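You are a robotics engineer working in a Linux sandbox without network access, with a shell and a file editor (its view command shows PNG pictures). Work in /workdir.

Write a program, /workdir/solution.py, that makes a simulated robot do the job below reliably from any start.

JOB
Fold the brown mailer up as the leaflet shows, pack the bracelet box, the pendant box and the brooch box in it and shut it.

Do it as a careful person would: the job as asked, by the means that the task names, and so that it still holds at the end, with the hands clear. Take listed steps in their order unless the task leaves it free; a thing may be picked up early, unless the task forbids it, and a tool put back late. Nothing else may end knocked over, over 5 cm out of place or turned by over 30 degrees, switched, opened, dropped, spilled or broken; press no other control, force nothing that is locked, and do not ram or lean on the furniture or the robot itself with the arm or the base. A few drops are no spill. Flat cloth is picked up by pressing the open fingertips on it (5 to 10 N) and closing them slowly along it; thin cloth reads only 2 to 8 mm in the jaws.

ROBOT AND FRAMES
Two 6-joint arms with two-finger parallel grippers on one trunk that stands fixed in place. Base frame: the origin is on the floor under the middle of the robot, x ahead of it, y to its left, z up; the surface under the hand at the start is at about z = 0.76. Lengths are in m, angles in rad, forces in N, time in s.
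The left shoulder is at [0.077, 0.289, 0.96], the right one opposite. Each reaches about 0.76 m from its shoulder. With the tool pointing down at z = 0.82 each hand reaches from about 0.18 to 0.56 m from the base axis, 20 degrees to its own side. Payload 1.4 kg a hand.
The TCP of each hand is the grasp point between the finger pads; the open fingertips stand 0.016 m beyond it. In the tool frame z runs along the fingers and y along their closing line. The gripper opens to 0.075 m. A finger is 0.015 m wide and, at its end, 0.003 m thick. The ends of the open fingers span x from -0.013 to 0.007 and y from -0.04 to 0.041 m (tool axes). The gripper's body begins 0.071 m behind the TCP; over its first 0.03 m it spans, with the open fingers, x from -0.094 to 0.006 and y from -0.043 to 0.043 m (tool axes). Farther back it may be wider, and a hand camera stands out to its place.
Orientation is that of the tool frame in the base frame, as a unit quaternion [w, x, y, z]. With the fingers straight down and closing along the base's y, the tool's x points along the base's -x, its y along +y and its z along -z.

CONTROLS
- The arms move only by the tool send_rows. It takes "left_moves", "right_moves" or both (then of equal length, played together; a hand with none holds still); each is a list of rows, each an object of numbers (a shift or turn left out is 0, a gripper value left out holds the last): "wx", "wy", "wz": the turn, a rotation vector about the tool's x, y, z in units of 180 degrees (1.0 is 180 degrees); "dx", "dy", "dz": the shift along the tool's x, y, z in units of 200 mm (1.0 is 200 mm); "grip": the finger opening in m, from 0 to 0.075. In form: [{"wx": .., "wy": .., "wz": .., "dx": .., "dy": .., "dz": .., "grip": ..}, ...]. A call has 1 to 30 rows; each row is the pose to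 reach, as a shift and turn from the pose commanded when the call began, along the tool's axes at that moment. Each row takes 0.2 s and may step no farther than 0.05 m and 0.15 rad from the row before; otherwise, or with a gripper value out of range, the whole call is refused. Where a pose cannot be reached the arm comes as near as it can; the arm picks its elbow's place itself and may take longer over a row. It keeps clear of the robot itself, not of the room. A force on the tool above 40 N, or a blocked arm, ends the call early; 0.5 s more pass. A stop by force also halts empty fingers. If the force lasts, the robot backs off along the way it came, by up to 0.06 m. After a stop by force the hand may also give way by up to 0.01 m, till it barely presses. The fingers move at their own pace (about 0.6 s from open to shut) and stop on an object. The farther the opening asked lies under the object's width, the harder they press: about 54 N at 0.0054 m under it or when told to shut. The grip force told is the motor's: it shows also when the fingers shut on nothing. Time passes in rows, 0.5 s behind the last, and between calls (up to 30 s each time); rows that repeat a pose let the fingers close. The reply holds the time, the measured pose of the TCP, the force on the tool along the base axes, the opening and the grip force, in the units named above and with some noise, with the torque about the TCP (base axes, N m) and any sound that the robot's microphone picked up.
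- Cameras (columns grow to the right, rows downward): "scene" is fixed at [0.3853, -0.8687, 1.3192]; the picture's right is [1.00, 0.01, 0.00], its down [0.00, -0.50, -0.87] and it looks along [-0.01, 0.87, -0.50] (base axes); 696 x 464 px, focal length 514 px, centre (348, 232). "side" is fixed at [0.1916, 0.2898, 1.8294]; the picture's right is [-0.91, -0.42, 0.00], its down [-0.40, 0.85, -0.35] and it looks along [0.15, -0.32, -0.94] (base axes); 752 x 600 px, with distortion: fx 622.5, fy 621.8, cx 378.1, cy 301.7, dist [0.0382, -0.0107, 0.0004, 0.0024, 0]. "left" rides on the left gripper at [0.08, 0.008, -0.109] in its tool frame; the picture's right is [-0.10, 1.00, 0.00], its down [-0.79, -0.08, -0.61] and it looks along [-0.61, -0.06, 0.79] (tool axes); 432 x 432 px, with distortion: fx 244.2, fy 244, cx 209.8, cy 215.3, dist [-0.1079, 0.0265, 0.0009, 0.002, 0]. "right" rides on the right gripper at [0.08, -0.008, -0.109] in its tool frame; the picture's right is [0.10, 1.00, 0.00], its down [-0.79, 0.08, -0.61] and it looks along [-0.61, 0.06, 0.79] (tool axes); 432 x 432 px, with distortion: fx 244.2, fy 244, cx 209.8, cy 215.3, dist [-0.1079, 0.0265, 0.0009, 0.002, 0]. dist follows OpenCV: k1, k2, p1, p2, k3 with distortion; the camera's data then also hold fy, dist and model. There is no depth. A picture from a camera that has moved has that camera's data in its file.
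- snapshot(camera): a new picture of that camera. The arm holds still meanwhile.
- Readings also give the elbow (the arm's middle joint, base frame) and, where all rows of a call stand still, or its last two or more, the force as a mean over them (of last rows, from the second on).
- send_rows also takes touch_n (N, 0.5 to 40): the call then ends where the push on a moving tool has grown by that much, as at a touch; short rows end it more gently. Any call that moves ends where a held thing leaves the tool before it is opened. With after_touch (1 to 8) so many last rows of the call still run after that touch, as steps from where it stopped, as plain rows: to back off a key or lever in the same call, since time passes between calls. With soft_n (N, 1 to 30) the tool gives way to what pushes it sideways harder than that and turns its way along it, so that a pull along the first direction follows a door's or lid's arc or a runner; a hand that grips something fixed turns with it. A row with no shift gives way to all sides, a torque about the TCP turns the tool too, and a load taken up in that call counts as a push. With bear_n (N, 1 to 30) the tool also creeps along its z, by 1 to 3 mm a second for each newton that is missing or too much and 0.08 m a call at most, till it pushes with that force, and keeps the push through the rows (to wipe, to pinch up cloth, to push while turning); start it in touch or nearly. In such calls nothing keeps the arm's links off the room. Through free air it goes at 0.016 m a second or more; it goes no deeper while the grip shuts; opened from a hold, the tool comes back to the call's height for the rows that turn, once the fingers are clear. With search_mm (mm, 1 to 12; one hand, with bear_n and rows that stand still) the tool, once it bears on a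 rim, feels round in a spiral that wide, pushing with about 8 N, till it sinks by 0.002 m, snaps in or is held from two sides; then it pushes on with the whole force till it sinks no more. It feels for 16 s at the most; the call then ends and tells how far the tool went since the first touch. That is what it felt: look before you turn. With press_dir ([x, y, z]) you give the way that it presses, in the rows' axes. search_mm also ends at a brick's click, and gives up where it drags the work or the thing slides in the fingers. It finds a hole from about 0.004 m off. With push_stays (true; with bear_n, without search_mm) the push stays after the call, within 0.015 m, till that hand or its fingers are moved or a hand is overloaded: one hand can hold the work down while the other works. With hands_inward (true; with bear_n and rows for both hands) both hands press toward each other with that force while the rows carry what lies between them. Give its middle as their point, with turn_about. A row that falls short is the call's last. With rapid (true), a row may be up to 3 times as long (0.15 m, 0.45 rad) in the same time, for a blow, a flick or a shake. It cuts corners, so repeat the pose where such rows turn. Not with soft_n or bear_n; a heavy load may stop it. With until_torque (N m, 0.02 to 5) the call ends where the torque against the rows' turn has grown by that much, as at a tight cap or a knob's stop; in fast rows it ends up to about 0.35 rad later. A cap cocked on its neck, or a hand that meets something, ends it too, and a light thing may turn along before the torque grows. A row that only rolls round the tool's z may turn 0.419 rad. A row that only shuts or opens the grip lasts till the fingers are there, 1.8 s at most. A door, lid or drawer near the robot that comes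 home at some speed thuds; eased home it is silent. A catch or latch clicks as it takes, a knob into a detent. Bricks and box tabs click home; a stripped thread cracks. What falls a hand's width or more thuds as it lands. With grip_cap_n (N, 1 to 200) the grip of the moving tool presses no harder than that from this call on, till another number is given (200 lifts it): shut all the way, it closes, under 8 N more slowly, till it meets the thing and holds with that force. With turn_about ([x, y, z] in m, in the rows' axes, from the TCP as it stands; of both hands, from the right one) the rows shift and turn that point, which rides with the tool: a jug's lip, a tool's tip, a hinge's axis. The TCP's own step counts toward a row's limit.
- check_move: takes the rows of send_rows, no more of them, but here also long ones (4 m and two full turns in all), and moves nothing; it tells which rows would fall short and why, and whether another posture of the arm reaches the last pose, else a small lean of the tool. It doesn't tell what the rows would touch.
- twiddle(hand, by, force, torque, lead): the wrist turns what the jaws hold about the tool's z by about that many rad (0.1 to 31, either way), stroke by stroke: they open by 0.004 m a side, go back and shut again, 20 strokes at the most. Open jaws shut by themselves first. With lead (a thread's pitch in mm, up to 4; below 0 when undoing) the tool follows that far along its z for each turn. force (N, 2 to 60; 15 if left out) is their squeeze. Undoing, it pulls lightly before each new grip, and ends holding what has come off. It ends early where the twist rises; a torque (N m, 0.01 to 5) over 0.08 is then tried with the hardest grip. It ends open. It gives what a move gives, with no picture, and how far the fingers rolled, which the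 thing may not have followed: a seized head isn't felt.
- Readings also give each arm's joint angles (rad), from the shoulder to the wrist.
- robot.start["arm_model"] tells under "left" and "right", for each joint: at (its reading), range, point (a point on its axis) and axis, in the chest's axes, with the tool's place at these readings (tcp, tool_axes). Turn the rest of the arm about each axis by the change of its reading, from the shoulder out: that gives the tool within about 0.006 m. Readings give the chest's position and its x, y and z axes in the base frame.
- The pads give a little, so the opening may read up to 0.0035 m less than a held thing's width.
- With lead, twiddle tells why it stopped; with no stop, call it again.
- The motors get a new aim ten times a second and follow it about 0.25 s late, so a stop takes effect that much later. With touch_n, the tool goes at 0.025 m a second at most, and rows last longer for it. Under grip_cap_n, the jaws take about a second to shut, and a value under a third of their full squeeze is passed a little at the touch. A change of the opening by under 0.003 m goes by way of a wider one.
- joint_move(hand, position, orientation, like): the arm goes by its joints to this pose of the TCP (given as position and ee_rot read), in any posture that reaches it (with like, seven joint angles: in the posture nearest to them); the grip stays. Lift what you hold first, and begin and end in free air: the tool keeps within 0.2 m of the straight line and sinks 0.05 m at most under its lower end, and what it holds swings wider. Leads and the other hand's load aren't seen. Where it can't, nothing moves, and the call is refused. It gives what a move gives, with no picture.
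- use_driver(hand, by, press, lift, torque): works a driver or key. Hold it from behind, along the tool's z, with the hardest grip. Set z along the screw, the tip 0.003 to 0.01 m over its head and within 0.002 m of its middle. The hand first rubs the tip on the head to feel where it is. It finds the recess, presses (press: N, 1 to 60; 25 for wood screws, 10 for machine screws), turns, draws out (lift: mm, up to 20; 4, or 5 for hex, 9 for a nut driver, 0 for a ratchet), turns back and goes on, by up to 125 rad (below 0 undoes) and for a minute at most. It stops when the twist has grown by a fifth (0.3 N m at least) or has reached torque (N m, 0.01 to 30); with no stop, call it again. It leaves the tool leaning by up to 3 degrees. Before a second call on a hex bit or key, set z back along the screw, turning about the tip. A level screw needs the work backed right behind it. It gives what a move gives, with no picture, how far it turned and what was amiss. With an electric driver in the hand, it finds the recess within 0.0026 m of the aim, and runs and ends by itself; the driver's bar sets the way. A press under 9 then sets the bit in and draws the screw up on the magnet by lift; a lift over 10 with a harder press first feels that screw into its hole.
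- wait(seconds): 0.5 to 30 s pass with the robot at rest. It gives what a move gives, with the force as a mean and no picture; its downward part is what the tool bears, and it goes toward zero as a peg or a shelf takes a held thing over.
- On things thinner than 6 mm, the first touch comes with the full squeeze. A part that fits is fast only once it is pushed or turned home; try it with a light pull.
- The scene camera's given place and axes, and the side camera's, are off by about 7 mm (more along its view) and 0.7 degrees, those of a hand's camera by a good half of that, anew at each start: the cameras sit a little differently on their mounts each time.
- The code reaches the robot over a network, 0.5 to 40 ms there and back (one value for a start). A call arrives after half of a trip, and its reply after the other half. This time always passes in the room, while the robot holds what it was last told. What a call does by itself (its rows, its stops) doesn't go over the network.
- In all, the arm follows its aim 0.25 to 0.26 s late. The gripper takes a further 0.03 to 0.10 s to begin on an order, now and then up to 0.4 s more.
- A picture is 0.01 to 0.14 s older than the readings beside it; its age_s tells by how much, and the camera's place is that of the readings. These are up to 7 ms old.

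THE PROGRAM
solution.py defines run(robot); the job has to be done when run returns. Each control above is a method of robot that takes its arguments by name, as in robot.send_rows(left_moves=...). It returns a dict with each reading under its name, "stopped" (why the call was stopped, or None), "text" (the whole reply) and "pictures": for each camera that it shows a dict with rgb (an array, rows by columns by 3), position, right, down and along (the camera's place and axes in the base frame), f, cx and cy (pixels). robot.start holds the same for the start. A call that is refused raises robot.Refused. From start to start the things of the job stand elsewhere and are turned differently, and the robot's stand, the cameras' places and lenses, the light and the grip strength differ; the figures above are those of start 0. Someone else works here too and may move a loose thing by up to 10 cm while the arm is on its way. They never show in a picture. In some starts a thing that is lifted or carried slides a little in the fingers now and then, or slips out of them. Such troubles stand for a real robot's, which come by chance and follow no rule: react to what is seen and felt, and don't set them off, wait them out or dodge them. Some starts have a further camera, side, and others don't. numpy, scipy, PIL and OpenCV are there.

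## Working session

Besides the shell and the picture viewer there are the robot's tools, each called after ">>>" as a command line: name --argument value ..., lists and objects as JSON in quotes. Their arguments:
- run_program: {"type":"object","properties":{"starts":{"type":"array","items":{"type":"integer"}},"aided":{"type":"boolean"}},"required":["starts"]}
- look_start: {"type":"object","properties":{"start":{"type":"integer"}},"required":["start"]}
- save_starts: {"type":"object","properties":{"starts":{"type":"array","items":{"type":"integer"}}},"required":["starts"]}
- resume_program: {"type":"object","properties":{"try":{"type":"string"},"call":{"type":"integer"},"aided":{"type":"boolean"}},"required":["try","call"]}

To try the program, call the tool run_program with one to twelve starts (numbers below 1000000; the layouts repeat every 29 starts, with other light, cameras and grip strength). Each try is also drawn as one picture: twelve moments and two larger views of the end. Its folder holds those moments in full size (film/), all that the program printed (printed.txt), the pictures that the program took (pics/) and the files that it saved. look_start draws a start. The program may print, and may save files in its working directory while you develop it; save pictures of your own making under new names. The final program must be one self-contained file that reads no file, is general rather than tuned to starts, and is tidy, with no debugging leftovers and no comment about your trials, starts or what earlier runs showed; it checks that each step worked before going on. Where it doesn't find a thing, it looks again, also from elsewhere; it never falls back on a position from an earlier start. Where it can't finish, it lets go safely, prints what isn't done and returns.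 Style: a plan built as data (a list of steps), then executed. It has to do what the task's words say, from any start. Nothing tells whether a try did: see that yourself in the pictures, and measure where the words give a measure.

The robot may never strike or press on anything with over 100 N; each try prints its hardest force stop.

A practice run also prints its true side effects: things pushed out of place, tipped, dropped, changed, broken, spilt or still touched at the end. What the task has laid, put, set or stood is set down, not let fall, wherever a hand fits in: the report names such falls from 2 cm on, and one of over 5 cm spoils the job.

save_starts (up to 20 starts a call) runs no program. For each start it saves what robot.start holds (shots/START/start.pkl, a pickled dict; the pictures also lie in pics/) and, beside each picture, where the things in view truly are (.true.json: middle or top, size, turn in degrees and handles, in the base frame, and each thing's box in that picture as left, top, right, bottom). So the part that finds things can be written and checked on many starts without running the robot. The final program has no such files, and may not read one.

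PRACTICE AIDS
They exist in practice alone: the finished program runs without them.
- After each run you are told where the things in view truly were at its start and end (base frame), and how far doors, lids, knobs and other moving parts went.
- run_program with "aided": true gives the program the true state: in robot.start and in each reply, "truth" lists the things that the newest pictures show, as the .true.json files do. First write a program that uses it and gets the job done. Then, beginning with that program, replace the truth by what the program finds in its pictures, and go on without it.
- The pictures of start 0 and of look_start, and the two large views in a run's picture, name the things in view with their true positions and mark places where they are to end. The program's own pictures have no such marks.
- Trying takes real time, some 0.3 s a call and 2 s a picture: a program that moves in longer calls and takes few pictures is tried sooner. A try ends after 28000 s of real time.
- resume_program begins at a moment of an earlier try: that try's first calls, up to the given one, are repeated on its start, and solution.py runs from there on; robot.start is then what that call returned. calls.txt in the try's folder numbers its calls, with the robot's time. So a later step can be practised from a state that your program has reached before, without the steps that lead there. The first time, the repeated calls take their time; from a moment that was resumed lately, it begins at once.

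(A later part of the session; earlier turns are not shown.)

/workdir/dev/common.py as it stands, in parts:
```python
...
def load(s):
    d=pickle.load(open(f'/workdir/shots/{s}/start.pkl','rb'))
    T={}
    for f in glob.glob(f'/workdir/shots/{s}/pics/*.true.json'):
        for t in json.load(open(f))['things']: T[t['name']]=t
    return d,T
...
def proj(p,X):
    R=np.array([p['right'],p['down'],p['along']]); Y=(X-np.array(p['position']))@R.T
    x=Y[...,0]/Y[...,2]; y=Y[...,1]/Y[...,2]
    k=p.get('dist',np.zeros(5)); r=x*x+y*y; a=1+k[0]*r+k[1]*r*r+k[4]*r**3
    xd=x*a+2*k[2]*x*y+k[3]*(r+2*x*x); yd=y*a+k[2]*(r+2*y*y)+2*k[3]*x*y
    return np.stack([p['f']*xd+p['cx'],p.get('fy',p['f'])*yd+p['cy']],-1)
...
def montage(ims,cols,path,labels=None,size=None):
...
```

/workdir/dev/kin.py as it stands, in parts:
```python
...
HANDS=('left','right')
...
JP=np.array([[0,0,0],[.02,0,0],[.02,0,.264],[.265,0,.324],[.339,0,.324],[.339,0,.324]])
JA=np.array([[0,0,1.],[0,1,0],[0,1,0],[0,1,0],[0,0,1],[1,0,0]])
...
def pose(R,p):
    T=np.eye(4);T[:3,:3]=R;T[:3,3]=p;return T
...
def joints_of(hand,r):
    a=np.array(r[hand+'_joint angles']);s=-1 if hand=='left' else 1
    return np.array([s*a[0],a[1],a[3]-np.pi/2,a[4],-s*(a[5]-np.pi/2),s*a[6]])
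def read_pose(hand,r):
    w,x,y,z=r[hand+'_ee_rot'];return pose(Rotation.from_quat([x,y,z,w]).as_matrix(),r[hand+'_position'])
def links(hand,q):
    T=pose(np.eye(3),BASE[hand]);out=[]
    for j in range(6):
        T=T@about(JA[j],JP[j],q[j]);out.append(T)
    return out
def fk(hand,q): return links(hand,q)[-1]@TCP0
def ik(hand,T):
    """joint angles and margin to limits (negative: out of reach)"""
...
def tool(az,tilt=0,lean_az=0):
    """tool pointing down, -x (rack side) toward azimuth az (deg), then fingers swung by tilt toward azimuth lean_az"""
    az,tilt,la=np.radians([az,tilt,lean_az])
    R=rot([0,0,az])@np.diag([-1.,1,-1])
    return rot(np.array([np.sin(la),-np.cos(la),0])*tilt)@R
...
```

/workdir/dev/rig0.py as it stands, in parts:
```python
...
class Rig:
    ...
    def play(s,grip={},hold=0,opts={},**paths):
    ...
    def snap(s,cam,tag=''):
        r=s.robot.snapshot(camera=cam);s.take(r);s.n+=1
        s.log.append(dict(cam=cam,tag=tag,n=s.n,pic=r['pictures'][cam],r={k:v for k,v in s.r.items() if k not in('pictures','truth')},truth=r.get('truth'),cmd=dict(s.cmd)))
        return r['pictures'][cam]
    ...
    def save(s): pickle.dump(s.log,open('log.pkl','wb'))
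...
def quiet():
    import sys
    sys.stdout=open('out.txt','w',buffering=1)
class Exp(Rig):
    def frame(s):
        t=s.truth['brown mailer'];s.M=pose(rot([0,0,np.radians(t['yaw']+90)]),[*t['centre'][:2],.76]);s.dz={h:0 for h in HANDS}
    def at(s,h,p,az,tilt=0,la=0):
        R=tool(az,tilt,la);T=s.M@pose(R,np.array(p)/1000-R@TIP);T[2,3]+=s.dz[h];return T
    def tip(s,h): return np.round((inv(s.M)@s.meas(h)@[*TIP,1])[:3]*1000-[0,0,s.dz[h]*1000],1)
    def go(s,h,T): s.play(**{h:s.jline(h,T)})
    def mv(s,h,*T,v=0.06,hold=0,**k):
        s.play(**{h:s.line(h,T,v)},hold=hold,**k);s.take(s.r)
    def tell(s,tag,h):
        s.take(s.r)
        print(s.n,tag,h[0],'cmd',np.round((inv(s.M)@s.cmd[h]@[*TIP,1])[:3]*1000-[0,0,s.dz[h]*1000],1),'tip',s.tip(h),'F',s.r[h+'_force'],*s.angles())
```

```bash
cd /workdir; cat > dev/last.sh <<'EOF'
ls -td /workdir/runs/*/ | head -1
EOF
cat $(sh dev/last.sh)out.txt
```

```text
3 press l cmd [30. 60. 20.] tip [28.8 60.9 21.6] F [-0.6, 0.3, 0.6] {} [0.383, 0.129, 0.761] -98.0 0
4 press l cmd [30. 60. 12.] tip [29.6 60.9 13.4] F [0.0, -0.5, 0.7] {} [0.383, 0.129, 0.761] -98.0 0
5 press l cmd [30. 60.  8.] tip [29.5 61.4  8.3] F [0.0, 0.3, -0.5] {} [0.383, 0.129, 0.761] -98.0 0
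6 press l cmd [30. 60.  4.] tip [29.5 60.6  5.3] F [-1.0, 0.0, -0.1] {} [0.383, 0.129, 0.761] -98.0 0
7 press l cmd [30. 60. -0.] tip [29.6 60.7  2.5] F [-0.5, 0.6, 4.6] {} [0.383, 0.129, 0.761] -98.0 0
8 press l cmd [30. 60. -4.] tip [29.5 60.2  1.7] F [0.6, 3.0, 8.3] {} [0.383, 0.129, 0.761] -98.0 0
9 press l cmd [30. 60. -8.] tip [29.2 59.7  1.2] F [0.7, 4.9, 12.9] {} [0.383, 0.129, 0.761] -98.0 0
10 press l cmd [ 30.  60. -12.] tip [28.7 59.   0.3] F [1.0, 7.2, 18.2] {} [0.382, 0.128, 0.761] -98.0 0
11 press l cmd [ 30.  60. -16.] tip [28.3 56.8 -0.4] F [1.6, 8.5, 21.3] {} [0.382, 0.126, 0.761] -98.0 0
  ** 13 {'right hand out of reach, approached as far as the arm can': "row 4 (row 4: the arm would meet the robot's body; short by 0.01 m and 0.0 rad)"}
13 down r cmd [-152.  -70.   20.] tip [-144.1  -70.8   62.1] F [-0.9, 1.0, 11.6] {} [0.382, 0.125, 0.761] -98.0 0
16 push r cmd [-146.  -70.   -1.] tip [-144.4  -70.3   28.5] F [-0.1, 0.4, -0.4] {} [0.382, 0.125, 0.761] -98.0 0
17 push r cmd [-142.  -70.   -1.] tip [-140.6  -71.9   28.8] F [-0.6, 0.7, 0.1] {} [0.382, 0.125, 0.761] -98.0 0
18 push r cmd [-138.  -70.   -1.] tip [-137.2  -72.2   28.8] F [1.4, 1.5, -0.3] {} [0.382, 0.125, 0.761] -98.0 0
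19 push r cmd [-134.  -70.   -1.] tip [-133.7  -71.7   29. ] F [1.2, -0.5, 0.0] {} [0.382, 0.125, 0.761] -98.0 0
20 push r cmd [-130.  -70.   -1.] tip [-128.8  -72.2   28.2] F [0.4, 2.2, -0.8] {} [0.382, 0.125, 0.761] -98.0 0
23 lift r cmd [-129.4  -70.     3.3] tip [-128.1  -70.9   32.9] F [0.8, -0.3, 0.3] {} [0.382, 0.125, 0.761] -98.0 0
24 lift r cmd [-129.2  -70.     6.6] tip [-127.9  -70.9   35.9] F [0.7, 0.6, -0.7] {} [0.382, 0.125, 0.761] -98.0 0
25 lift r cmd [-127.6  -70.    10.8] tip [-126.6  -70.9   40.5] F [0.1, 0.4, -1.5] {} [0.382, 0.125, 0.761] -98.0 0
26 lift r cmd [-122.5  -70.    15. ] tip [-121.5  -71.1   43.7] F [0.3, 0.8, 0.0] {} [0.382, 0.125, 0.761] -98.0 0
27 lift r cmd [-113.6  -70.    22. ] tip [-113.1  -70.6   51.4] F [-0.6, 1.1, -1.6] {} [0.382, 0.125, 0.761] -98.0 0
30 fold r cmd [-101.9  -70.    35.4] tip [-100.9  -71.1   65.2] F [0.6, -0.7, -0.4] {} [0.382, 0.125, 0.761] -98.0 0
31 back r cmd [-115.7  -70.     8.7] tip [-115.1  -70.8   40.3] F [0.4, 0.7, -0.1] {} [0.382, 0.125, 0.761] -98.0 0
32 fold r cmd [-83.6 -70.   47. ] tip [-83.2 -71.2  77. ] F [0.3, 0.5, 0.2] {} [0.382, 0.125, 0.761] -98.0 0
33 back r cmd [-115.7  -70.     8.7] tip [-113.9  -71.3   39.5] F [0.9, -0.2, 0.0] {} [0.382, 0.125, 0.761] -98.0 0
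34 fold r cmd [-66.5 -70.   50. ] tip [-66.1 -71.3  80.4] F [0.3, 0.5, 0.0] {} [0.382, 0.124, 0.761] -98.0 0
36 back r cmd [-113.5  -70.    17.1] tip [-111.7  -70.3   48. ] F [0.5, 0.6, 0.4] {} [0.382, 0.124, 0.761] -98.0 0
37 fold r cmd [-49.4 -70.   47. ] tip [-49.3 -72.   77.1] F [-0.9, -1.4, 0.4] {} [0.382, 0.124, 0.761] -98.0 0
39 back r cmd [-104.8  -70.    32.1] tip [-104.3  -71.2   62.9] F [-0.8, 0.5, 0.5] {} [0.382, 0.124, 0.761] -98.0 0
40 fold r cmd [-34.4 -70.   38.3] tip [-35.2 -71.5  69.9] F [0.6, 0.3, 0.2] {} [0.382, 0.124, 0.761] -98.0 0
42 back r cmd [-91.5 -70.   43.3] tip [-90.9 -69.6  73.5] F [0.3, -1.1, 0.8] {} [0.381, 0.124, 0.761] -98.0 0
42 wait r cmd [-91.5 -70.   43.3] tip [-90.9 -69.4  73.6] F [-0.2, -0.2, 0.7] {} [0.381, 0.123, 0.761] -98.0 0
```

```bash
cd /workdir/dev && cat >> common.py <<'EOF'
def ray(p,uv):
    K=np.array([[p['f'],0,p['cx']],[0,p.get('fy',p['f']),p['cy']],[0,0,1]])
    x=cv2.undistortPoints(np.array(uv,float).reshape(-1,1,2),K,np.array(p.get('dist',np.zeros(5)),float)).reshape(-1,2)
    d=np.c_[x,np.ones(len(x))]@np.array([p['right'],p['down'],p['along']]);return d/np.linalg.norm(d,axis=1)[:,None]
def tri(obs):
    A=0;b=0
    for p,uv in obs:
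        d=ray(p,uv)[0];P=np.eye(3)-np.outer(d,d);A=A+P;b=b+P@p['position']
    return np.linalg.solve(A,b)
def onz(p,uv,z):
    d=ray(p,uv);return p['position']+d*((z-p['position'][2])/d[:,2:])
np.set_printoptions(precision=4,suppress=True,linewidth=170)
EOF
python3 -c "
from common import *
d,T=load(0);P=d['pictures']
X=tri([(P['scene'],(175,389)),(P['side'],(563,159))]);print(X)
print(onz(P['scene'],[(270,133),(178,132)],X[2]),onz(P['side'],[(685,205)],X[2]))
r=ray(P['scene'],(176,414))[0];print(P['scene']['position']+r*(X[1]-P['scene']['position'][1])/r[1])
"
cat > ../solution.py <<'EOF'
import sys; sys.path.insert(0,'/workdir/dev')
from rig0 import *
def run(robot):
    quiet();g=Exp(robot);g.frame();L,R=HANDS
    g.play(grip={L:0,R:0})
    oL=(0,20,-90)
    g.go(L,g.at(L,[30,60,80],*oL))
    rec=[]
    def keep(h): rec.append((h,g.cmd[h].copy(),{k:v for k,v in g.r.items() if k.startswith(h)}))
    for z in (20,8,0,-4,-8):
        g.mv(L,g.at(L,[30,60+max(0,3-z)*.4,z],*oL),hold=2);g.tell('press',L);keep(L)
    oR=(90,25,90)
    g.go(R,g.at(R,[-152,-70,80],*oR))
    for z in (20,12,8,4,2,0,-2,-4):
        g.mv(R,g.at(R,[-152,-70,z],*oR),hold=2);g.tell('down',R);keep(R)
        if g.tip(R)[2]-z>3: break
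    z0=g.tip(R)[2];g.dz[R]=z0/1000
    g.snap('right');g.snap('scene')
    for x in (-146,-142,-138,-134,-130):
        g.mv(R,g.at(R,[x,-70,-1],*oR),hold=2);g.tell('push',R);keep(R)
    g.snap('right');g.snap('scene')
    def arc(a,r): return g.at(R,[-66.5-r*np.cos(np.radians(a)),-70,r*np.sin(np.radians(a))],*oR)
    for a,r in ((3,63),(6,63),(10,62),(15,62),(25,62),(40,62),(55,60)):
        g.mv(R,arc(a,r),hold=1,v=.02);g.tell('lift',R)
    g.snap('right');g.snap('scene')
    last=55
    for top in (70,90,110,130):
        g.mv(R,*[arc(a,56) for a in np.linspace(last,top,6)],hold=1);g.tell('fold',R)
        if top>80: g.snap('scene')
        last=max(10,top-70)
        g.mv(R,*[arc(a,56) for a in np.linspace(top,last,6)],hold=1);g.tell('back',R)
    g.r=robot.wait(seconds=10);g.tell('wait',R)
    g.snap('scene')
    g.save();pickle.dump(rec,open('rec.pkl','wb'))
EOF
```

```text
[ 0.1682 -0.4338  0.8542]
[[ 0.1579  0.4884  0.8542]
 [-0.097   0.4942  0.8542]] [[-0.0625 -0.4357  0.8542]]
[ 0.1698 -0.4338  0.8117]
```

>>> run_program --starts '[5]' --aided true

```text
start 5: the program ran to its end; ended at 68 s after 46 calls; force stops 0; side effects: sample mailer is still touched; picture: runs/007_start5/film.png
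truly, at the start (base frame, m): brown mailer middle [0.383, 0.129, 0.761], turned -98.0 degrees; bracelet box middle [0.332, -0.202, 0.769], turned 156.0 degrees; brown mailer inside top [0.387, 0.128, 0.763], turned -98.0 degrees; pendant box middle [0.534, -0.173, 0.769], turned -10.0 degrees; brooch box middle [0.64, -0.115, 0.769], turned -15.0 degrees; brown mailer right front ear middle [0.264, 0.009, 0.761], turned to -0.0 degrees (shut 90.0, open 0.0); brown mailer front wall middle [0.282, 0.143, 0.761], turned to 0.0 degrees (shut 90.0, open 0.0); brown mailer right outer wall middle [0.363, -0.014, 0.761], turned to 0.0 degrees (shut 90.0, open 0.0); brown mailer right wall top middle [0.357, -0.052, 0.761], turned to 0.0 degrees (shut 90.0, open 0.0); brown mailer right inner wall middle [0.352, -0.09, 0.761], turned to 0.0 degrees (shut 90.0, open 0.0); brown mailer left front ear middle [0.302, 0.277, 0.761], turned to -0.0 degrees (shut 90.0, open 0.0); brown mailer right back ear middle [0.464, -0.019, 0.761], turned to 0.0 degrees (shut 90.0, open 0.0); brown mailer back wall middle [0.484, 0.115, 0.761], turned to -0.0 degrees (shut 90.0, open 0.0); brown mailer left outer wall middle [0.403, 0.272, 0.761], turned to 0.0 degrees (shut 90.0, open 0.0); brown mailer left wall top middle [0.408, 0.31, 0.761], turned to 0.0 degrees (shut 90.0, open 0.0); brown mailer left back ear middle [0.501, 0.249, 0.761], turned to 0.0 degrees (shut 90.0, open 0.0)
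truly, at the end (base frame, m): brown mailer middle [0.382, 0.129, 0.761], turned -98.0 degrees; bracelet box middle [0.332, -0.202, 0.769], turned 156.0 degrees; brown mailer inside top [0.386, 0.128, 0.763], turned -98.0 degrees; pendant box middle [0.534, -0.173, 0.769], turned -10.0 degrees; brooch box middle [0.64, -0.115, 0.769], turned -15.0 degrees; brown mailer left outer wall middle [0.402, 0.271, 0.761], turned to 0.0 degrees (shut 90.0, open 0.0); brown mailer right front ear middle [0.264, 0.009, 0.762], turned to -0.0 degrees (shut 90.0, open 0.0); brown mailer front wall middle [0.282, 0.143, 0.762], turned to 0.0 degrees (shut 90.0, open 0.0); brown mailer left back ear middle [0.501, 0.248, 0.762], turned to 0.0 degrees (shut 90.0, open 0.0); brown mailer back wall middle [0.484, 0.114, 0.761], turned to 0.0 degrees (shut 90.0, open 0.0); brown mailer left wall top middle [0.408, 0.31, 0.762], turned to -0.0 degrees (shut 90.0, open 0.0); brown mailer right outer wall middle [0.362, -0.014, 0.762], turned to 0.0 degrees (shut 90.0, open 0.0); brown mailer left front ear middle [0.301, 0.276, 0.761], turned to 0.0 degrees (shut 90.0, open 0.0); brown mailer left inner wall middle [0.413, 0.348, 0.762], turned to -0.0 degrees (shut 90.0, open 0.0); brown mailer right wall top middle [0.357, -0.053, 0.762], turned to -0.0 degrees (shut 90.0, open 0.0); brown mailer left lid wing middle [0.601, 0.223, 0.761], turned to 0.0 degrees (shut 90.0, open 0.0)
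truly, parts that move: brown mailer right front ear turns from 90 (shut) to 0 (open) degrees: -0 at the start, -0 to -0 on the way, -0 at the end; brown mailer front wall turns from 90 (shut) to 0 (open) degrees: 0 at the start, 0 to 0 on the way, 0 at the end; brown mailer right outer wall turns from 90 (shut) to 0 (open) degrees: 0 at the start, 0 to 0 on the way, 0 at the end; brown mailer right wall top turns from 90 (shut) to 0 (open) degrees: 0 at the start, 0 to 0 on the way, -0 at the end; brown mailer right inner wall turns from 90 (shut) to 0 (open) degrees: 0 at the start, 0 to 0 on the way, -0 at the end; brown mailer left front ear turns from 90 (shut) to 0 (open) degrees: -0 at the start, -0 to -0 on the way, 0 at the end; brown mailer right back ear turns from 90 (shut) to 0 (open) degrees: 0 at the start, 0 to 0 on the way, 0 at the end; brown mailer back wall turns from 90 (shut) to 0 (open) degrees: -0 at the start, -0 to -0 on the way, 0 at the end
```

```bash
cd /workdir; cat $(sh dev/last.sh)out.txt
```

```text
3 press l cmd [30. 60. 20.] tip [28.9 60.6 22. ] F [-0.6, 0.4, 0.6] {} [0.383, 0.129, 0.761] -98.0 0
4 press l cmd [30. 60.  8.] tip [30.4 60.4  8.8] F [-0.1, -0.4, 0.1] {} [0.383, 0.129, 0.761] -98.0 0
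5 press l cmd [30.  61.2 -0. ] tip [30.  61.5  2.4] F [0.0, 1.4, 3.9] {} [0.383, 0.129, 0.761] -98.0 0
6 press l cmd [30.  62.8 -4. ] tip [29.9 60.6  1.6] F [1.9, 0.3, 7.8] {} [0.383, 0.129, 0.761] -98.0 0
7 press l cmd [30.  64.4 -8. ] tip [29.4 60.8  0.9] F [0.1, 3.2, 13.3] {} [0.383, 0.129, 0.761] -98.0 0
9 down r cmd [-152.  -70.   20.] tip [-153.   -70.1   20.4] F [-0.1, 0.2, 0.0] {} [0.383, 0.129, 0.761] -98.0 0
10 down r cmd [-152.  -70.   12.] tip [-152.7  -69.4   13.3] F [-0.1, 1.0, 0.0] {} [0.383, 0.129, 0.761] -98.0 0
11 down r cmd [-152.  -70.    8.] tip [-151.9  -69.8    8.6] F [0.2, -0.8, 0.1] {} [0.383, 0.129, 0.761] -98.0 0
12 down r cmd [-152.  -70.    4.] tip [-151.2  -69.8    3.8] F [0.5, -0.2, 0.6] {} [0.383, 0.129, 0.761] -98.0 0
13 down r cmd [-152.  -70.    2.] tip [-151.   -69.7    3.4] F [-1.0, -1.7, 2.7] {} [0.383, 0.129, 0.761] -98.0 0
14 down r cmd [-152.  -70.    0.] tip [-151.   -69.9    2.7] F [-2.8, -2.3, 8.3] {} [0.383, 0.129, 0.761] -98.0 0
15 down r cmd [-152.  -70.   -2.] tip [-151.2  -70.2    2.2] F [-2.2, -3.1, 13.8] {} [0.383, 0.129, 0.761] -98.0 0
18 push r cmd [-146.  -70.   -1.] tip [-147.4  -69.8    0.8] F [-1.9, -0.9, 1.1] {} [0.383, 0.129, 0.761] -98.0 0
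19 push r cmd [-142.  -70.   -1.] tip [-147.   -69.8    0.6] F [-3.0, -2.6, 5.7] {} [0.383, 0.129, 0.761] -98.0 0
20 push r cmd [-138.  -70.   -1.] tip [-145.7  -70.1    0.9] F [-3.2, -1.5, 5.3] {} [0.383, 0.129, 0.761] -98.0 0
21 push r cmd [-134.  -70.   -1.] tip [-145.5  -70.     0.9] F [-4.6, -2.1, 6.6] {} [0.383, 0.129, 0.761] -98.0 0
22 push r cmd [-130.  -70.   -1.] tip [-142.8  -70.1    0.9] F [-3.1, -1.1, 4.4] {} [0.383, 0.129, 0.761] -98.0 0
25 lift r cmd [-129.4  -70.     3.3] tip [-131.5  -71.     2.4] F [0.4, 0.4, 0.2] {} [0.383, 0.129, 0.761] -98.0 0
26 lift r cmd [-129.2  -70.     6.6] tip [-129.6  -69.7    6.8] F [0.0, 1.6, -0.2] {} [0.383, 0.129, 0.761] -98.0 0
27 lift r cmd [-127.6  -70.    10.8] tip [-127.9  -69.1   11.2] F [0.8, 0.9, -0.2] {} [0.383, 0.129, 0.761] -98.0 0
28 lift r cmd [-126.4  -70.    16. ] tip [-127.7  -69.9   15.5] F [-1.3, 0.3, -0.4] {} [0.383, 0.129, 0.761] -98.0 0
29 lift r cmd [-122.7  -70.    26.2] tip [-121.7  -70.5   25.3] F [0.3, 0.4, -0.1] {} [0.383, 0.129, 0.761] -98.0 0
30 lift r cmd [-114.   -70.    39.9] tip [-113.1  -69.6   39.7] F [0.4, 0.0, -0.4] {} [0.383, 0.129, 0.761] -98.0 0
31 lift r cmd [-100.9  -70.    49.1] tip [-99.6 -69.3  48.2] F [0.1, 0.4, 0.1] {} [0.383, 0.129, 0.761] -98.0 0
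34 fold r cmd [-85.7 -70.   52.6] tip [-84.1 -69.6  53.3] F [-0.3, 0.4, 0.6] {} [0.383, 0.129, 0.761] -98.0 0
35 back r cmd [-121.6  -70.     9.7] tip [-121.4  -69.5   11.5] F [-0.7, -0.7, 0.4] {} [0.383, 0.129, 0.761] -98.0 0
36 fold r cmd [-66.5 -70.   56. ] tip [-66.2 -70.   56.3] F [-1.0, -2.5, 0.5] {} [0.382, 0.129, 0.761] -98.0 0
38 back r cmd [-119.1  -70.    19.2] tip [-119.2  -69.2   20.1] F [-0.4, -0.5, 0.4] {} [0.382, 0.129, 0.761] -98.0 0
39 fold r cmd [-47.3 -70.   52.6] tip [-48.1 -70.1  53.8] F [0.2, -0.8, 0.0] {} [0.382, 0.129, 0.761] -98.0 0
41 back r cmd [-109.4  -70.    36. ] tip [-109.2  -68.1   37.4] F [0.5, -1.1, 0.7] {} [0.382, 0.129, 0.761] -98.0 0
42 fold r cmd [-30.5 -70.   42.9] tip [-29.3 -69.6  42.5] F [-1.2, 0.3, -0.4] {} [0.382, 0.129, 0.761] -98.0 0
44 back r cmd [-94.5 -70.   48.5] tip [-95.1 -69.7  48.1] F [0.9, -0.2, -1.0] {} [0.382, 0.129, 0.761] -98.0 0
44 wait r cmd [-94.5 -70.   48.5] tip [-95.3 -69.9  48.1] F [-0.5, 0.2, -0.4] {} [0.382, 0.129, 0.761] -98.0 0
```

```bash
cd /workdir/dev && cat >> kin.py <<'EOF'
def jac(hand,q,point):
    Ls=links(hand,q);J=np.zeros((6,6))
    for j,T in enumerate(Ls):
        a=T[:3,:3]@JA[j];J[:3,j]=np.cross(a,point-T[:3,:3]@JP[j]-T[:3,3]);J[3:,j]=a
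    return J
EOF
python3 -c "
from common import *; from kin import *
rec=pickle.load(open('../runs/007_start5/rec.pkl','rb'))
for s in (3,5,10):
  for e in pickle.load(open(f'../runs/005_start{s}/log.pkl','rb')):
    if e['cam'] in HANDS: rec.append((e['cam'],e['cmd'][e['cam']],e['r']))
A=[];B=[]
for h,c,r in rec:
    M=read_pose(h,r);q=ik(h,M)[0];dq=q-ik(h,c)[0]
    tau=jac(h,q,M[:3,3]).T@np.r_[r[h+'_force'],r[h+'_wrist_torque']]
    A.append(dq);B.append(tau)
A=np.array(A);B=np.array(B)
for a,b in zip(A[:17],B[:17]): print(np.round(a*1000),np.round(b,2))
print((A*B).sum(0)/(A*A).sum(0),(A*B)[:17].sum(0)/(A*A)[:17].sum(0),A[17:].std(0))
print(rec[3][2])
"
```

```text
[ 1. -6.  2.  6.  2. -1.] [ 0.1  -0.11  0.12  0.17  0.03 -0.01]
[ 0.  1. -6.  7.  2. -1.] [-0.19 -0.04 -0.01  0.01 -0.06  0.01]
[ 1. -2. -7. 12.  0. -2.] [ 0.48 -1.36 -0.6   0.2  -0.    0.03]
[ -1.  -7.  -9.  20. -10.  -5.] [ 0.35 -3.08 -1.95 -0.05 -0.39 -0.13]
[  3. -12. -10.  29. -27.  -8.] [ 1.18 -4.69 -2.12  0.63 -0.32 -0.07]
[ 5. -5.  7. -6. -5.  2.] [ 0.08 -0.01 -0.05 -0.02  0.03 -0.  ]
[ 4. -5.  2. -2. -5.  2.] [ 0.2  -0.09 -0.29 -0.15  0.09  0.02]
[ 2. -3.  4. -4. -4. -1.] [-0.21  0.09  0.25  0.16 -0.09 -0.01]
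[ 0. -1.  3. -7. -4.  1.] [-0.21 -0.25 -0.17 -0.05 -0.08 -0.03]
[-3. -1. -7. 11.  2. -0.] [ 0.08 -0.72  0.1   0.28  0.04  0.04]
[-3. -4. -7. 15.  2. -0.] [ 0.66 -2.65 -0.74  0.26  0.34  0.11]
[ -3. -11.  -4.  15.   1.   1.] [ 0.33 -4.62 -1.83  0.11  0.23  0.07]
[-1. -6.  1.  3.  8.  5.] [ 0.54 -0.1   0.42  0.35  0.24  0.1 ]
[ 4. -5.  0.  8. 14. 14.] [ 0.68 -1.56  0.06  0.52  0.38  0.15]
[ 4. -7.  3.  9. 28. 17.] [ 0.92 -1.55 -0.18  0.36  0.45  0.16]
[ 4. -5. -1. 18. 45. 21.] [ 1.37 -1.84 -0.01  0.58  0.68  0.2 ]
[ 4. -6.  2. 16. 51. 22.] [ 0.99 -1.21 -0.04  0.4   0.54  0.16]
[22.6024 48.7138  9.234   2.8127 11.0432  4.0804] [121.2976 301.8182 114.0055  18.8486  13.8017   9.1857] [0.0021 0.0045 0.0074 0.0057 0.0036 0.0043]
{'left_position': [0.4219, 0.1904, 0.7766], 'left_ee_rot': [-0.015, 0.066, 0.982, -0.178], 'left_force': [1.9, 0.3, 7.8], 'left_mean force': [0.94, 1.01, 8.04], 'left_wrist_torque': [-0.02, 0.02, 0.03], 'left_opening': 0.0, 'left_grip_force': 42.5, 'left_joint angles': [0.138, 0.792, 0.0, 1.604, 0.749, 1.211, 0.005], 'left_elbow': [0.2661, 0.2711, 1.1451], "left joints allow a turn about the tool's z of": [2.094, -2.094]}
```

```bash
cd /workdir/dev && cat >> rig0.py <<'EOF'
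    def jmove(s,h,T):
        x,y,z,w=Rotation.from_matrix(T[:3,:3]).as_quat()
        s.r=s.robot.joint_move(hand=h,position=list(T[:3,3]),orientation=[w,x,y,z]);s.cmd[h]=T;s.n+=1
EOF
cat > ../solution.py <<'EOF'
import sys; sys.path.insert(0,'/workdir/dev')
from rig0 import *
def run(robot):
    quiet();g=Exp(robot);g.frame();L,R=HANDS
    g.play(grip={L:0,R:0})
    g.jmove(L,pose(tool(30),[0.3,0.46,0.95]))
    rec=[]
    def keep(h): rec.append((h,g.cmd[h].copy(),{k:v for k,v in g.r.items() if k.startswith(h)}))
    for o,P in (((0,0,0),np.array([110,-215,0])),((70,30,90),np.array([-115,-215,0]))):
        g.jmove(R,g.at(R,P+[0,0,70],*o))
        for d in ([0,0,20],[0,0,8],[0,0,6],[0,0,4],[0,0,2],[0,0,0],[0,0,-3],[0,0,-6],None,None,[8,0,-6],[0,0,-6],[-8,0,-6],[0,0,-6],[0,8,-6],[0,16,-6],[0,0,-6],[0,-8,-6],[0,-16,-6],[0,0,-6],[0,0,-3],[0,0,0],[0,0,2],[0,0,4],[0,0,8],None,[0,0,70]):
            if d is None: g.r=robot.wait(seconds=3)
            else: g.mv(R,g.at(R,P+d,*o),hold=4)
            print(d,g.tip(R)-P,g.r['right_mean force']);keep(R)
    pickle.dump(rec,open('rec.pkl','wb'))
EOF
```

```text
(no output)
```

>>> run_program --starts '[5]' --aided true

```text
start 5: the program crashed; ended at 82 s after 46 calls; force stops 1, the hardest at 48 N; side effects: none; picture: runs/008_start5/film.png
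truly, at the start (base frame, m): brown mailer middle [0.383, 0.129, 0.761], turned -98.0 degrees; bracelet box middle [0.332, -0.202, 0.769], turned 156.0 degrees; brown mailer inside top [0.387, 0.128, 0.763], turned -98.0 degrees; pendant box middle [0.534, -0.173, 0.769], turned -10.0 degrees; brooch box middle [0.64, -0.115, 0.769], turned -15.0 degrees; brown mailer right front ear middle [0.264, 0.009, 0.761], turned to -0.0 degrees (shut 90.0, open 0.0); brown mailer front wall middle [0.282, 0.143, 0.761], turned to 0.0 degrees (shut 90.0, open 0.0); brown mailer right outer wall middle [0.363, -0.014, 0.761], turned to 0.0 degrees (shut 90.0, open 0.0); brown mailer right wall top middle [0.357, -0.052, 0.761], turned to 0.0 degrees (shut 90.0, open 0.0); brown mailer right inner wall middle [0.352, -0.09, 0.761], turned to 0.0 degrees (shut 90.0, open 0.0); brown mailer left front ear middle [0.302, 0.277, 0.761], turned to -0.0 degrees (shut 90.0, open 0.0); brown mailer right back ear middle [0.464, -0.019, 0.761], turned to 0.0 degrees (shut 90.0, open 0.0); brown mailer back wall middle [0.484, 0.115, 0.761], turned to -0.0 degrees (shut 90.0, open 0.0); brown mailer left outer wall middle [0.403, 0.272, 0.761], turned to 0.0 degrees (shut 90.0, open 0.0); brown mailer left wall top middle [0.408, 0.31, 0.761], turned to 0.0 degrees (shut 90.0, open 0.0); brown mailer left back ear middle [0.501, 0.249, 0.761], turned to 0.0 degrees (shut 90.0, open 0.0)
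truly, at the end (base frame, m): brown mailer middle [0.383, 0.129, 0.761], turned -98.0 degrees; bracelet box middle [0.332, -0.202, 0.769], turned 156.0 degrees; brown mailer inside top [0.387, 0.128, 0.763], turned -98.0 degrees; pendant box middle [0.534, -0.173, 0.769], turned -10.0 degrees; brooch box middle [0.64, -0.115, 0.769], turned -15.0 degrees; brown mailer right front ear middle [0.264, 0.009, 0.761], turned to -0.0 degrees (shut 90.0, open 0.0); brown mailer right inner wall middle [0.352, -0.09, 0.761], turned to 0.0 degrees (shut 90.0, open 0.0); brown mailer right wall top middle [0.357, -0.052, 0.761], turned to 0.0 degrees (shut 90.0, open 0.0); brown mailer right outer wall middle [0.363, -0.014, 0.761], turned to 0.0 degrees (shut 90.0, open 0.0); brown mailer front wall middle [0.282, 0.143, 0.761], turned to 0.0 degrees (shut 90.0, open 0.0); brown mailer right back ear middle [0.464, -0.019, 0.761], turned to 0.0 degrees (shut 90.0, open 0.0); brown mailer left inner wall middle [0.413, 0.348, 0.761], turned to 0.0 degrees (shut 90.0, open 0.0); brown mailer left front ear middle [0.302, 0.277, 0.761], turned to -0.0 degrees (shut 90.0, open 0.0); brown mailer left wall top middle [0.408, 0.31, 0.761], turned to 0.0 degrees (shut 90.0, open 0.0); brown mailer left outer wall middle [0.403, 0.272, 0.761], turned to 0.0 degrees (shut 90.0, open 0.0); brown mailer back wall middle [0.484, 0.115, 0.761], turned to -0.0 degrees (shut 90.0, open 0.0)
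truly, parts that move: brown mailer right front ear turns from 90 (shut) to 0 (open) degrees: -0 at the start, -0 to -0 on the way, -0 at the end; brown mailer front wall turns from 90 (shut) to 0 (open) degrees: 0 at the start, 0 to 0 on the way, 0 at the end; brown mailer right outer wall turns from 90 (shut) to 0 (open) degrees: 0 at the start, 0 to 0 on the way, 0 at the end; brown mailer right wall top turns from 90 (shut) to 0 (open) degrees: 0 at the start, 0 to 0 on the way, 0 at the end; brown mailer right inner wall turns from 90 (shut) to 0 (open) degrees: 0 at the start, 0 to 0 on the way, 0 at the end; brown mailer left front ear turns from 90 (shut) to 0 (open) degrees: -0 at the start, -0 to -0 on the way, -0 at the end; brown mailer right back ear turns from 90 (shut) to 0 (open) degrees: 0 at the start, 0 to 0 on the way, 0 at the end; brown mailer back wall turns from 90 (shut) to 0 (open) degrees: -0 at the start, -0 to -0 on the way, -0 at the end
Traceback (most recent call last):
  File "solution.py", line 14, in run
    print(d,g.tip(R)-P,g.r['right_mean force']);keep(R)
                       ~~~^^^^^^^^^^^^^^^^^^^^
KeyError: 'right_mean force'
```

```bash
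cd /workdir/dev; D=$(sh last.sh); python3 -c "
from common import *; from kin import *
rec=pickle.load(open('$D/rec.pkl','rb'));txt=open('$D/out.txt').read().split('\n')
A=[];B=[]
for (h,c,r),t in zip(rec,txt):
    M=read_pose(h,r);q=joints_of(h,r);dq=q-ik(h,c)[0]
    tau=jac(h,q,M[:3,3]).T@np.r_[r[h+'_mean force'],r[h+'_wrist_torque']]
    A.append(dq);B.append(tau)
    print(t,np.round(dq*1000).astype(int),np.round(tau,2))
A=np.array(A);B=np.array(B)
print([np.polyfit(A[:,j],B[:,j],1) for j in range(6)])
" | tr -s ' '
```

```text
Traceback (most recent call last):
  File "<string>", line 3, in <module>
    rec=pickle.load(open('/workdir/runs/008_start5//rec.pkl','rb'));txt=open('/workdir/runs/008_start5//out.txt').read().split('\n')
                    ~~~~^^^^^^^^^^^^^^^^^^^^^^^^^^^^^^^^^^^^^^^^^^
FileNotFoundError: [Errno 2] No such file or directory: '/workdir/runs/008_start5//rec.pkl'
```

```bash
cd /workdir/dev; D=$(sh last.sh); cat $D/out.txt | tr -s ' '
```

```text
[0, 0, 20] [ 0.2 0.5 21.8] [-0.11, 0.13, 0.38]
[0, 0, 8] [0.1 0.8 8.8] [0.09, 0.03, 0.04]
[0, 0, 6] [0.2 1.2 6.4] [-0.45, -0.1, -0.02]
[0, 0, 4] [0. 1.1 5.3] [-0.11, -0.01, 0.33]
[0, 0, 2] [-0.4 0.4 2.8] [-0.02, 0.11, 0.29]
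[0, 0, 0] [-0.7 0.3 1.6] [0.11, -0.04, 3.05]
[0, 0, -3] [-0.6 0. 1.2] [-0.94, -0.53, 5.23]
[0, 0, -6] [-0.8 0.1 0.8] [-0.32, -0.55, 9.08]
None [-0.9 0.2 0.8] [-0.26, -0.69, 9.63]
None [-0.9 0.3 0.8] [-0.16, -0.6, 9.57]
[8, 0, -6] [ 0.4 -0.1 1.2] [-2.66, -0.25, 7.97]
[0, 0, -6] [-1.6 1.4 0.8] [1.19, -0.14, 10.26]
[-8, 0, -6] [-2.8 1.8 0.2] [2.54, -1.03, 13.24]
[0, 0, -6] [-1. 0.3 0.7] [-1.16, -0.65, 10.28]
[0, 8, -6] [-2.1 3.1 1.2] [-1.1, -2.74, 10.67]
[0, 16, -6] [-2.3 3.6 1.5] [-0.68, -4.87, 10.72]
[0, 0, -6] [-1. 0.5 0.7] [1.62, 0.12, 11.36]
[0, -8, -6] [-0.3 -0.9 0.4] [1.24, 1.63, 10.77]
[0, -16, -6] [-0.3 -1.9 -0.2] [1.07, 3.47, 10.63]
[0, 0, -6] [-1.9 1.7 0.5] [-0.6, -1.05, 9.6]
[0, 0, -3] [-1.5 1.6 1. ] [-1.99, -0.63, 4.34]
[0, 0, 0] [-1.4 1.6 1.6] [-0.42, 0.2, 3.09]
[0, 0, 2] [0.3 0.9 2.8] [-0.99, -0.72, -0.12]
[0, 0, 4] [0. 1.3 4.2] [-0.46, -0.64, -0.02]
[0, 0, 8] [-0.5 0.6 7.5] [0.69, 0.28, -0.39]
None [-0.5 0.6 7.7] [0.59, 0.24, -0.3]
[0, 0, 70] [-1. 0.1 69.1] [0.1, -0.18, -0.05]
[0, 0, 20] [ 0.8 -0.9 21.2] [-0.04, 0.12, 0.41]
[0, 0, 8] [-1.3 0.1 8.4] [-0.25, -0.32, 0.27]
[0, 0, 6] [-1. -0.4 5.6] [0.11, -0.1, 0.65]
[0, 0, 4] [-1.5 0.1 3.7] [-0.17, -0.22, 0.29]
[0, 0, 2] [-0.6 -0.2 2. ] [0.1, 0.1, 0.46]
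[0, 0, 0] [-0.7 -0.3 0.7] [0.15, -0.08, 0.41]
[0, 0, -3] [-0.5 -0.7 -0.6] [-1.52, -2.06, 4.8]
[0, 0, -6] [-1.8 -0.2 -1.4] [-4.24, -11.35, 27.94]
None [-1.8 -0.2 -1.4] [-3.87, -11.5, 27.77]
None [-1.8 -0.3 -1.4] [-4.04, -11.24, 27.41]
[8, 0, -6] [-1.1 0. -1.4] [-4.64, -11.17, 27.54]
[0, 0, -6] [-2.1 -0.2 -1.7] [-2.21, -12.41, 30.48]
[-8, 0, -6] [-3.6 -1.1 -3.8] [-2.51, -14.26, 31.88]
[0, 0, -6] [-2.3 -1.1 -3.2] [-4.18, -12.37, 29.67]
 ** 41 {'stopped': 'stopped in row 2 (right hand): the force on the tool passed its limit at 48 N (the readings are from after the stop); the commanded pose is now the measured one', 'stops so far': '1, the hardest at 48 N', 'stopped in row 2 (right hand)': 'the force on the tool passed its limit at 48 N (the readings are from after the stop); the commanded pose is now the measured one'}
```

```bash
cd /workdir/dev; D=$(sh last.sh); python3 -c "
from common import *; from rig0 import *
import re
from scipy.optimize import nnls
M=pose(rot([0,0,np.radians(-8)]),[.383,.129,.76])
A=[];b=[]
for i,l in enumerate(open('$D/out.txt')):
    if '**' in l: break
    v=[float(x) for x in re.findall(r'-?\d+\.?\d*',l)]
    if len(v)<9: continue
    o,P=(((0,0,0),np.array([110,-215,0])),((70,30,90),np.array([-115,-215,0])))[i>26]
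    R=tool(*o);T=M@pose(R,(P+v[3:6])/1000-R@TIP);q=ik('right',T)[0];J=jac('right',q,(T@[-.004,0,.016,1])[:3])[:3]
    A.append(J*(J.T@v[6:9]));b.append(M[:3,:3]@(np.array(v[3:6])-v[:3])/1000)
for h,c,r in pickle.load(open('../runs/007_start5/rec.pkl','rb')):
    T=read_pose(h,r);q=ik(h,T)[0];J=jac(h,q,(T@[-.004,0,.016,1])[:3])[:3]
    A.append(J*(J.T@r[h+'_mean force']));b.append(((T-c)@[0,0,.016,1])[:3])
A=np.vstack(A);b=np.concatenate(b)
c=nnls(A,b)[0];print(1/c,(A@c-b).std())
G=np.zeros((6,3));G[:3,0]=1;G[3,1]=1;G[4:,2]=1
c=nnls(A@G,b)[0];print(1/c,(A@G@c-b).std())
"
```

```text
[216.9269 336.9347      inf  36.7204  17.4536  26.9117] 0.0013411120074818912
[449.7527  36.3782  16.1992] 0.0014937860663632367<string>:18: RuntimeWarning: divide by zero encountered in divide
```

```bash
cd /workdir/dev && cat >> kin.py <<'EOF'
STIFF=np.array([250,330,330,33,17,17.])
def pushed(hand,T,F):
    q=ik(hand,T)[0];J=jac(hand,q,(T@[0,0,.016,1])[:3])[:3]
    return fk(hand,q+J.T@F/STIFF)
EOF
cat >> rig0.py <<'EOF'
    def atf(s,h,p,o,F=(0,0,0)): return pushed(h,s.at(h,p,*o),s.M[:3,:3]@F)
    def touch(s,h,p,o,z=8):
        while 1:
            s.mv(h,s.at(h,[p[0],p[1],z+p[2]],*o),hold=2)
            F=s.r[h+'_mean force'][2]
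            if F>2: break
            z-=1.5
        s.dz[h]+=(s.tip(h)[2]-p[2]+F*.12)/1000;s.tell('touch %.1f'%(s.dz[h]*1000),h)
EOF
cat > ../solution.py <<'EOF'
import sys; sys.path.insert(0,'/workdir/dev')
from rig0 import *
def run(robot):
    quiet();g=Exp(robot);g.frame();L,R=HANDS
    g.play(grip={L:0,R:0})
    oL=(0,20,-90)
    g.jmove(L,g.at(L,[30,60,80],*oL))
    g.touch(L,[30,60,3],oL,4)
    g.mv(L,g.atf(L,[30,60,2],oL,[0,0,-15]),hold=2);g.tell('press',L)
    oR=(90,25,90)
    g.jmove(R,g.at(R,[-148,-70,80],*oR))
    g.touch(R,[-148,-70,0],oR)
    for x in (-146,-143,-140):
        g.mv(R,g.at(R,[x,-70,0.3],*oR),hold=2);g.tell('push',R)
    for f in (2,4):
        g.mv(R,g.atf(R,[-140,-70,0.3],oR,[f,0,0]),hold=2);g.tell('push',R)
    g.snap('right');g.snap('scene')
    def arc(a,r,f=0):
        c,s=np.cos(np.radians(a)),np.sin(np.radians(a));return g.atf(R,[-66.5-r*c,-70,r*s],oR,[f*c,0,-f*s])
    for a,r,f in ((3,74,4),(6,74,4),(10,74,4),(15,74,3),(25,72,2),(40,66,0),(55,60,0)):
        g.mv(R,arc(a,r,f),hold=1,v=.02);g.tell('lift',R)
    g.snap('right');g.snap('scene')
    last=55
    for top in (70,90,110,130):
        g.mv(R,*[arc(a,56) for a in np.linspace(last,top,6)],hold=1);g.tell('fold',R)
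        if top>80: g.snap('scene')
        last=max(10,top-70)
        g.mv(R,*[arc(a,56) for a in np.linspace(top,last,6)],hold=1);g.tell('back',R)
    g.r=robot.wait(seconds=10);g.tell('wait',R)
    g.snap('scene')
    g.save()
EOF
```

```text
(no output)
```

>>> run_program --starts '[5]' --aided true

```text
start 5: the program ran to its end; ended at 65 s after 43 calls; force stops 0; side effects: sample mailer is still touched; picture: runs/009_start5/film.png
truly, at the start (base frame, m): brown mailer middle [0.383, 0.129, 0.761], turned -98.0 degrees; bracelet box middle [0.332, -0.202, 0.769], turned 156.0 degrees; brown mailer inside top [0.387, 0.128, 0.763], turned -98.0 degrees; pendant box middle [0.534, -0.173, 0.769], turned -10.0 degrees; brooch box middle [0.64, -0.115, 0.769], turned -15.0 degrees; brown mailer right front ear middle [0.264, 0.009, 0.761], turned to -0.0 degrees (shut 90.0, open 0.0); brown mailer front wall middle [0.282, 0.143, 0.761], turned to 0.0 degrees (shut 90.0, open 0.0); brown mailer right outer wall middle [0.363, -0.014, 0.761], turned to 0.0 degrees (shut 90.0, open 0.0); brown mailer right wall top middle [0.357, -0.052, 0.761], turned to 0.0 degrees (shut 90.0, open 0.0); brown mailer right inner wall middle [0.352, -0.09, 0.761], turned to 0.0 degrees (shut 90.0, open 0.0); brown mailer left front ear middle [0.302, 0.277, 0.761], turned to -0.0 degrees (shut 90.0, open 0.0); brown mailer right back ear middle [0.464, -0.019, 0.761], turned to 0.0 degrees (shut 90.0, open 0.0); brown mailer back wall middle [0.484, 0.115, 0.761], turned to -0.0 degrees (shut 90.0, open 0.0); brown mailer left outer wall middle [0.403, 0.272, 0.761], turned to 0.0 degrees (shut 90.0, open 0.0); brown mailer left wall top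 middle [0.408, 0.31, 0.761], turned to 0.0 degrees (shut 90.0, open 0.0); brown mailer left back ear middle [0.501, 0.249, 0.761], turned to 0.0 degrees (shut 90.0, open 0.0)
truly, at the end (base frame, m): brown mailer middle [0.383, 0.129, 0.761], turned -98.0 degrees; bracelet box middle [0.332, -0.202, 0.769], turned 156.0 degrees; brown mailer inside top [0.386, 0.128, 0.763], turned -98.0 degrees; pendant box middle [0.534, -0.173, 0.769], turned -10.0 degrees; brooch box middle [0.64, -0.115, 0.769], turned -15.0 degrees; brown mailer left outer wall middle [0.403, 0.271, 0.761], turned to 0.0 degrees (shut 90.0, open 0.0); brown mailer right front ear middle [0.264, 0.009, 0.762], turned to -0.0 degrees (shut 90.0, open 0.0); brown mailer front wall middle [0.282, 0.143, 0.762], turned to 0.0 degrees (shut 90.0, open 0.0); brown mailer left back ear middle [0.501, 0.249, 0.761], turned to 0.0 degrees (shut 90.0, open 0.0); brown mailer back wall middle [0.484, 0.115, 0.761], turned to 0.0 degrees (shut 90.0, open 0.0); brown mailer left wall top middle [0.408, 0.31, 0.762], turned to -0.0 degrees (shut 90.0, open 0.0); brown mailer right outer wall middle [0.362, -0.014, 0.762], turned to 0.0 degrees (shut 90.0, open 0.0); brown mailer left front ear middle [0.302, 0.277, 0.761], turned to 0.0 degrees (shut 90.0, open 0.0); brown mailer left inner wall middle [0.413, 0.348, 0.762], turned to -0.0 degrees (shut 90.0, open 0.0); brown mailer right wall top middle [0.357, -0.052, 0.762], turned to -0.0 degrees (shut 90.0, open 0.0); brown mailer left lid wing middle [0.601, 0.223, 0.761], turned to 0.0 degrees (shut 90.0, open 0.0)
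truly, parts that move: brown mailer right front ear turns from 90 (shut) to 0 (open) degrees: -0 at the start, -0 to -0 on the way, -0 at the end; brown mailer front wall turns from 90 (shut) to 0 (open) degrees: 0 at the start, 0 to 0 on the way, 0 at the end; brown mailer right outer wall turns from 90 (shut) to 0 (open) degrees: 0 at the start, 0 to 0 on the way, 0 at the end; brown mailer right wall top turns from 90 (shut) to 0 (open) degrees: 0 at the start, 0 to 0 on the way, -0 at the end; brown mailer right inner wall turns from 90 (shut) to 0 (open) degrees: 0 at the start, 0 to 0 on the way, -0 at the end; brown mailer left front ear turns from 90 (shut) to 0 (open) degrees: -0 at the start, -0 to -0 on the way, 0 at the end; brown mailer right back ear turns from 90 (shut) to 0 (open) degrees: 0 at the start, 0 to 0 on the way, 0 at the end; brown mailer back wall turns from 90 (shut) to 0 (open) degrees: -0 at the start, -0 to -0 on the way, 0 at the end
```

```bash
cd /workdir/dev; D=$(sh last.sh); cat $D/out.txt | tr -s ' '
```

```text
7 touch 0.1 l cmd [30. 60. 0.9] tip [30.6 60. 2.6] F [0.4, 0.8, 3.5] {} [0.383, 0.129, 0.761] -98.0 0
8 press l cmd [28.7 70.1 -9.2] tip [29.8 61.4 0.6] F [2.6, -0.4, 14.1] {} [0.383, 0.129, 0.761] -98.0 0
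14 touch 3.6 r cmd [-148. -70. -1.6] tip [-148.1 -69.5 -0.7] F [-0.6, -3.3, 5.5] {} [0.383, 0.129, 0.761] -98.0 0
15 push r cmd [-146. -70. 0.3] tip [-1.459e+02 -6.960e+01 1.000e-01] F [0.9, 0.2, 0.5] {} [0.383, 0.129, 0.761] -98.0 0
16 push r cmd [-143. -70. 0.3] tip [-142.3 -68.5 0.7] F [-0.5, 0.7, 0.3] {} [0.383, 0.129, 0.761] -98.0 0
17 push r cmd [-140. -70. 0.3] tip [-138.6 -68.8 0.5] F [0.4, -0.2, 0.1] {} [0.383, 0.129, 0.761] -98.0 0
18 push r cmd [-134.4 -70. 0.8] tip [-1.351e+02 -7.010e+01 1.000e-01] F [-0.4, 0.1, 0.2] {} [0.383, 0.129, 0.761] -98.0 0
19 push r cmd [-128.8 -70. 1.4] tip [-129.9 -70.4 0.3] F [0.3, 1.1, -0.9] {} [0.383, 0.129, 0.761] -98.0 0
22 lift r cmd [-129.3 -70.2 4.8] tip [-129.4 -69.8 3. ] F [-0.6, 0.7, -0.5] {} [0.383, 0.129, 0.761] -98.0 0
23 lift r cmd [-129.1 -70.5 8.4] tip [-130.1 -69.8 6.7] F [-0.5, -0.1, -1.3] {} [0.383, 0.129, 0.761] -98.0 0
24 lift r cmd [-128.5 -70.8 13.3] tip [-129.2 -70.3 11.3] F [0.0, -0.3, -0.4] {} [0.383, 0.129, 0.761] -98.0 0
25 lift r cmd [-130.1 -70.8 19.2] tip [-130.1 -70.8 18.6] F [-0.1, 0.0, -0.6] {} [0.383, 0.129, 0.761] -98.0 0
26 lift r cmd [-126.9 -70.9 30.2] tip [-127.1 -71.2 28.5] F [-0.4, 0.0, 0.0] {} [0.383, 0.129, 0.761] -98.0 0
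27 lift r cmd [-117.1 -70. 42.4] tip [-118.2 -70.3 41.7] F [0.2, -0.7, -0.2] {} [0.383, 0.129, 0.761] -98.0 0
28 lift r cmd [-100.9 -70. 49.1] tip [-100.4 -69.4 49. ] F [-0.5, -1.0, -0.4] {} [0.383, 0.129, 0.761] -98.0 0
31 fold r cmd [-85.7 -70. 52.6] tip [-85.9 -70.1 53. ] F [-0.8, -0.4, -0.9] {} [0.383, 0.129, 0.761] -98.0 0
32 back r cmd [-121.6 -70. 9.7] tip [-122.1 -70.3 10.8] F [-0.2, -0.6, -0.4] {} [0.383, 0.129, 0.761] -98.0 0
33 fold r cmd [-66.5 -70. 56. ] tip [-65.4 -69.7 56.7] F [-1.3, -0.1, -0.4] {} [0.383, 0.129, 0.761] -98.0 0
35 back r cmd [-119.1 -70. 19.2] tip [-119.6 -69.8 20.8] F [-0.1, -0.5, 0.7] {} [0.383, 0.129, 0.761] -98.0 0
36 fold r cmd [-47.3 -70. 52.6] tip [-45.8 -69. 53.1] F [-0.4, -0.7, -0.8] {} [0.383, 0.129, 0.761] -98.0 0
38 back r cmd [-109.4 -70. 36. ] tip [-109.6 -70.7 35.6] F [0.4, -0.2, 0.3] {} [0.383, 0.129, 0.761] -98.0 0
39 fold r cmd [-30.5 -70. 42.9] tip [-30.9 -70.1 43. ] F [-0.3, 0.7, 0.6] {} [0.383, 0.129, 0.761] -98.0 0
41 back r cmd [-94.5 -70. 48.5] tip [-96.5 -71.3 47.2] F [1.0, 0.4, 0.4] {} [0.383, 0.129, 0.761] -98.0 0
41 wait r cmd [-94.5 -70. 48.5] tip [-96.6 -71.3 47.3] F [-0.2, 0.8, 0.3] {} [0.383, 0.129, 0.761] -98.0 0
```

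```bash
cd /workdir/dev; cat > show.py <<'EOF'
import sys,subprocess
from common import *; from kin import *
def lastdir(): return subprocess.getoutput('sh /workdir/dev/last.sh')
def crop(p,c,half=0.22):
    u,v=proj(p,np.array(c)).astype(int);r=int(half*p['f']/np.linalg.norm(c-p['position']))
    return np.pad(p['rgb'],((400,400),(400,400),(0,0)))[v+400-r:v+400+r,u+400-r:u+400+r]
if __name__=='__main__':
    L=pickle.load(open(lastdir()+'log.pkl','rb'))
    idx=eval(sys.argv[1]) if len(sys.argv)>1 else range(len(L))
    S=int(sys.argv[2]) if len(sys.argv)>2 else 432
    ims=[]
    for i in idx:
        e=L[i];c=[t for x in L if x['truth'] for t in x['truth'] if t['name']=='brown mailer'][0]['centre']
        ims.append(e['pic']['rgb'] if e['cam'] in HANDS else crop(e['pic'],np.array(c)+[0,0,.08]))
    montage(ims,min(len(ims),1750//S),'a.png',[f"{L[i]['n']} {L[i]['tag']}" for i in idx],(S,S))
EOF
python3 show.py [0,1] 600
```

```text
(no output)
```

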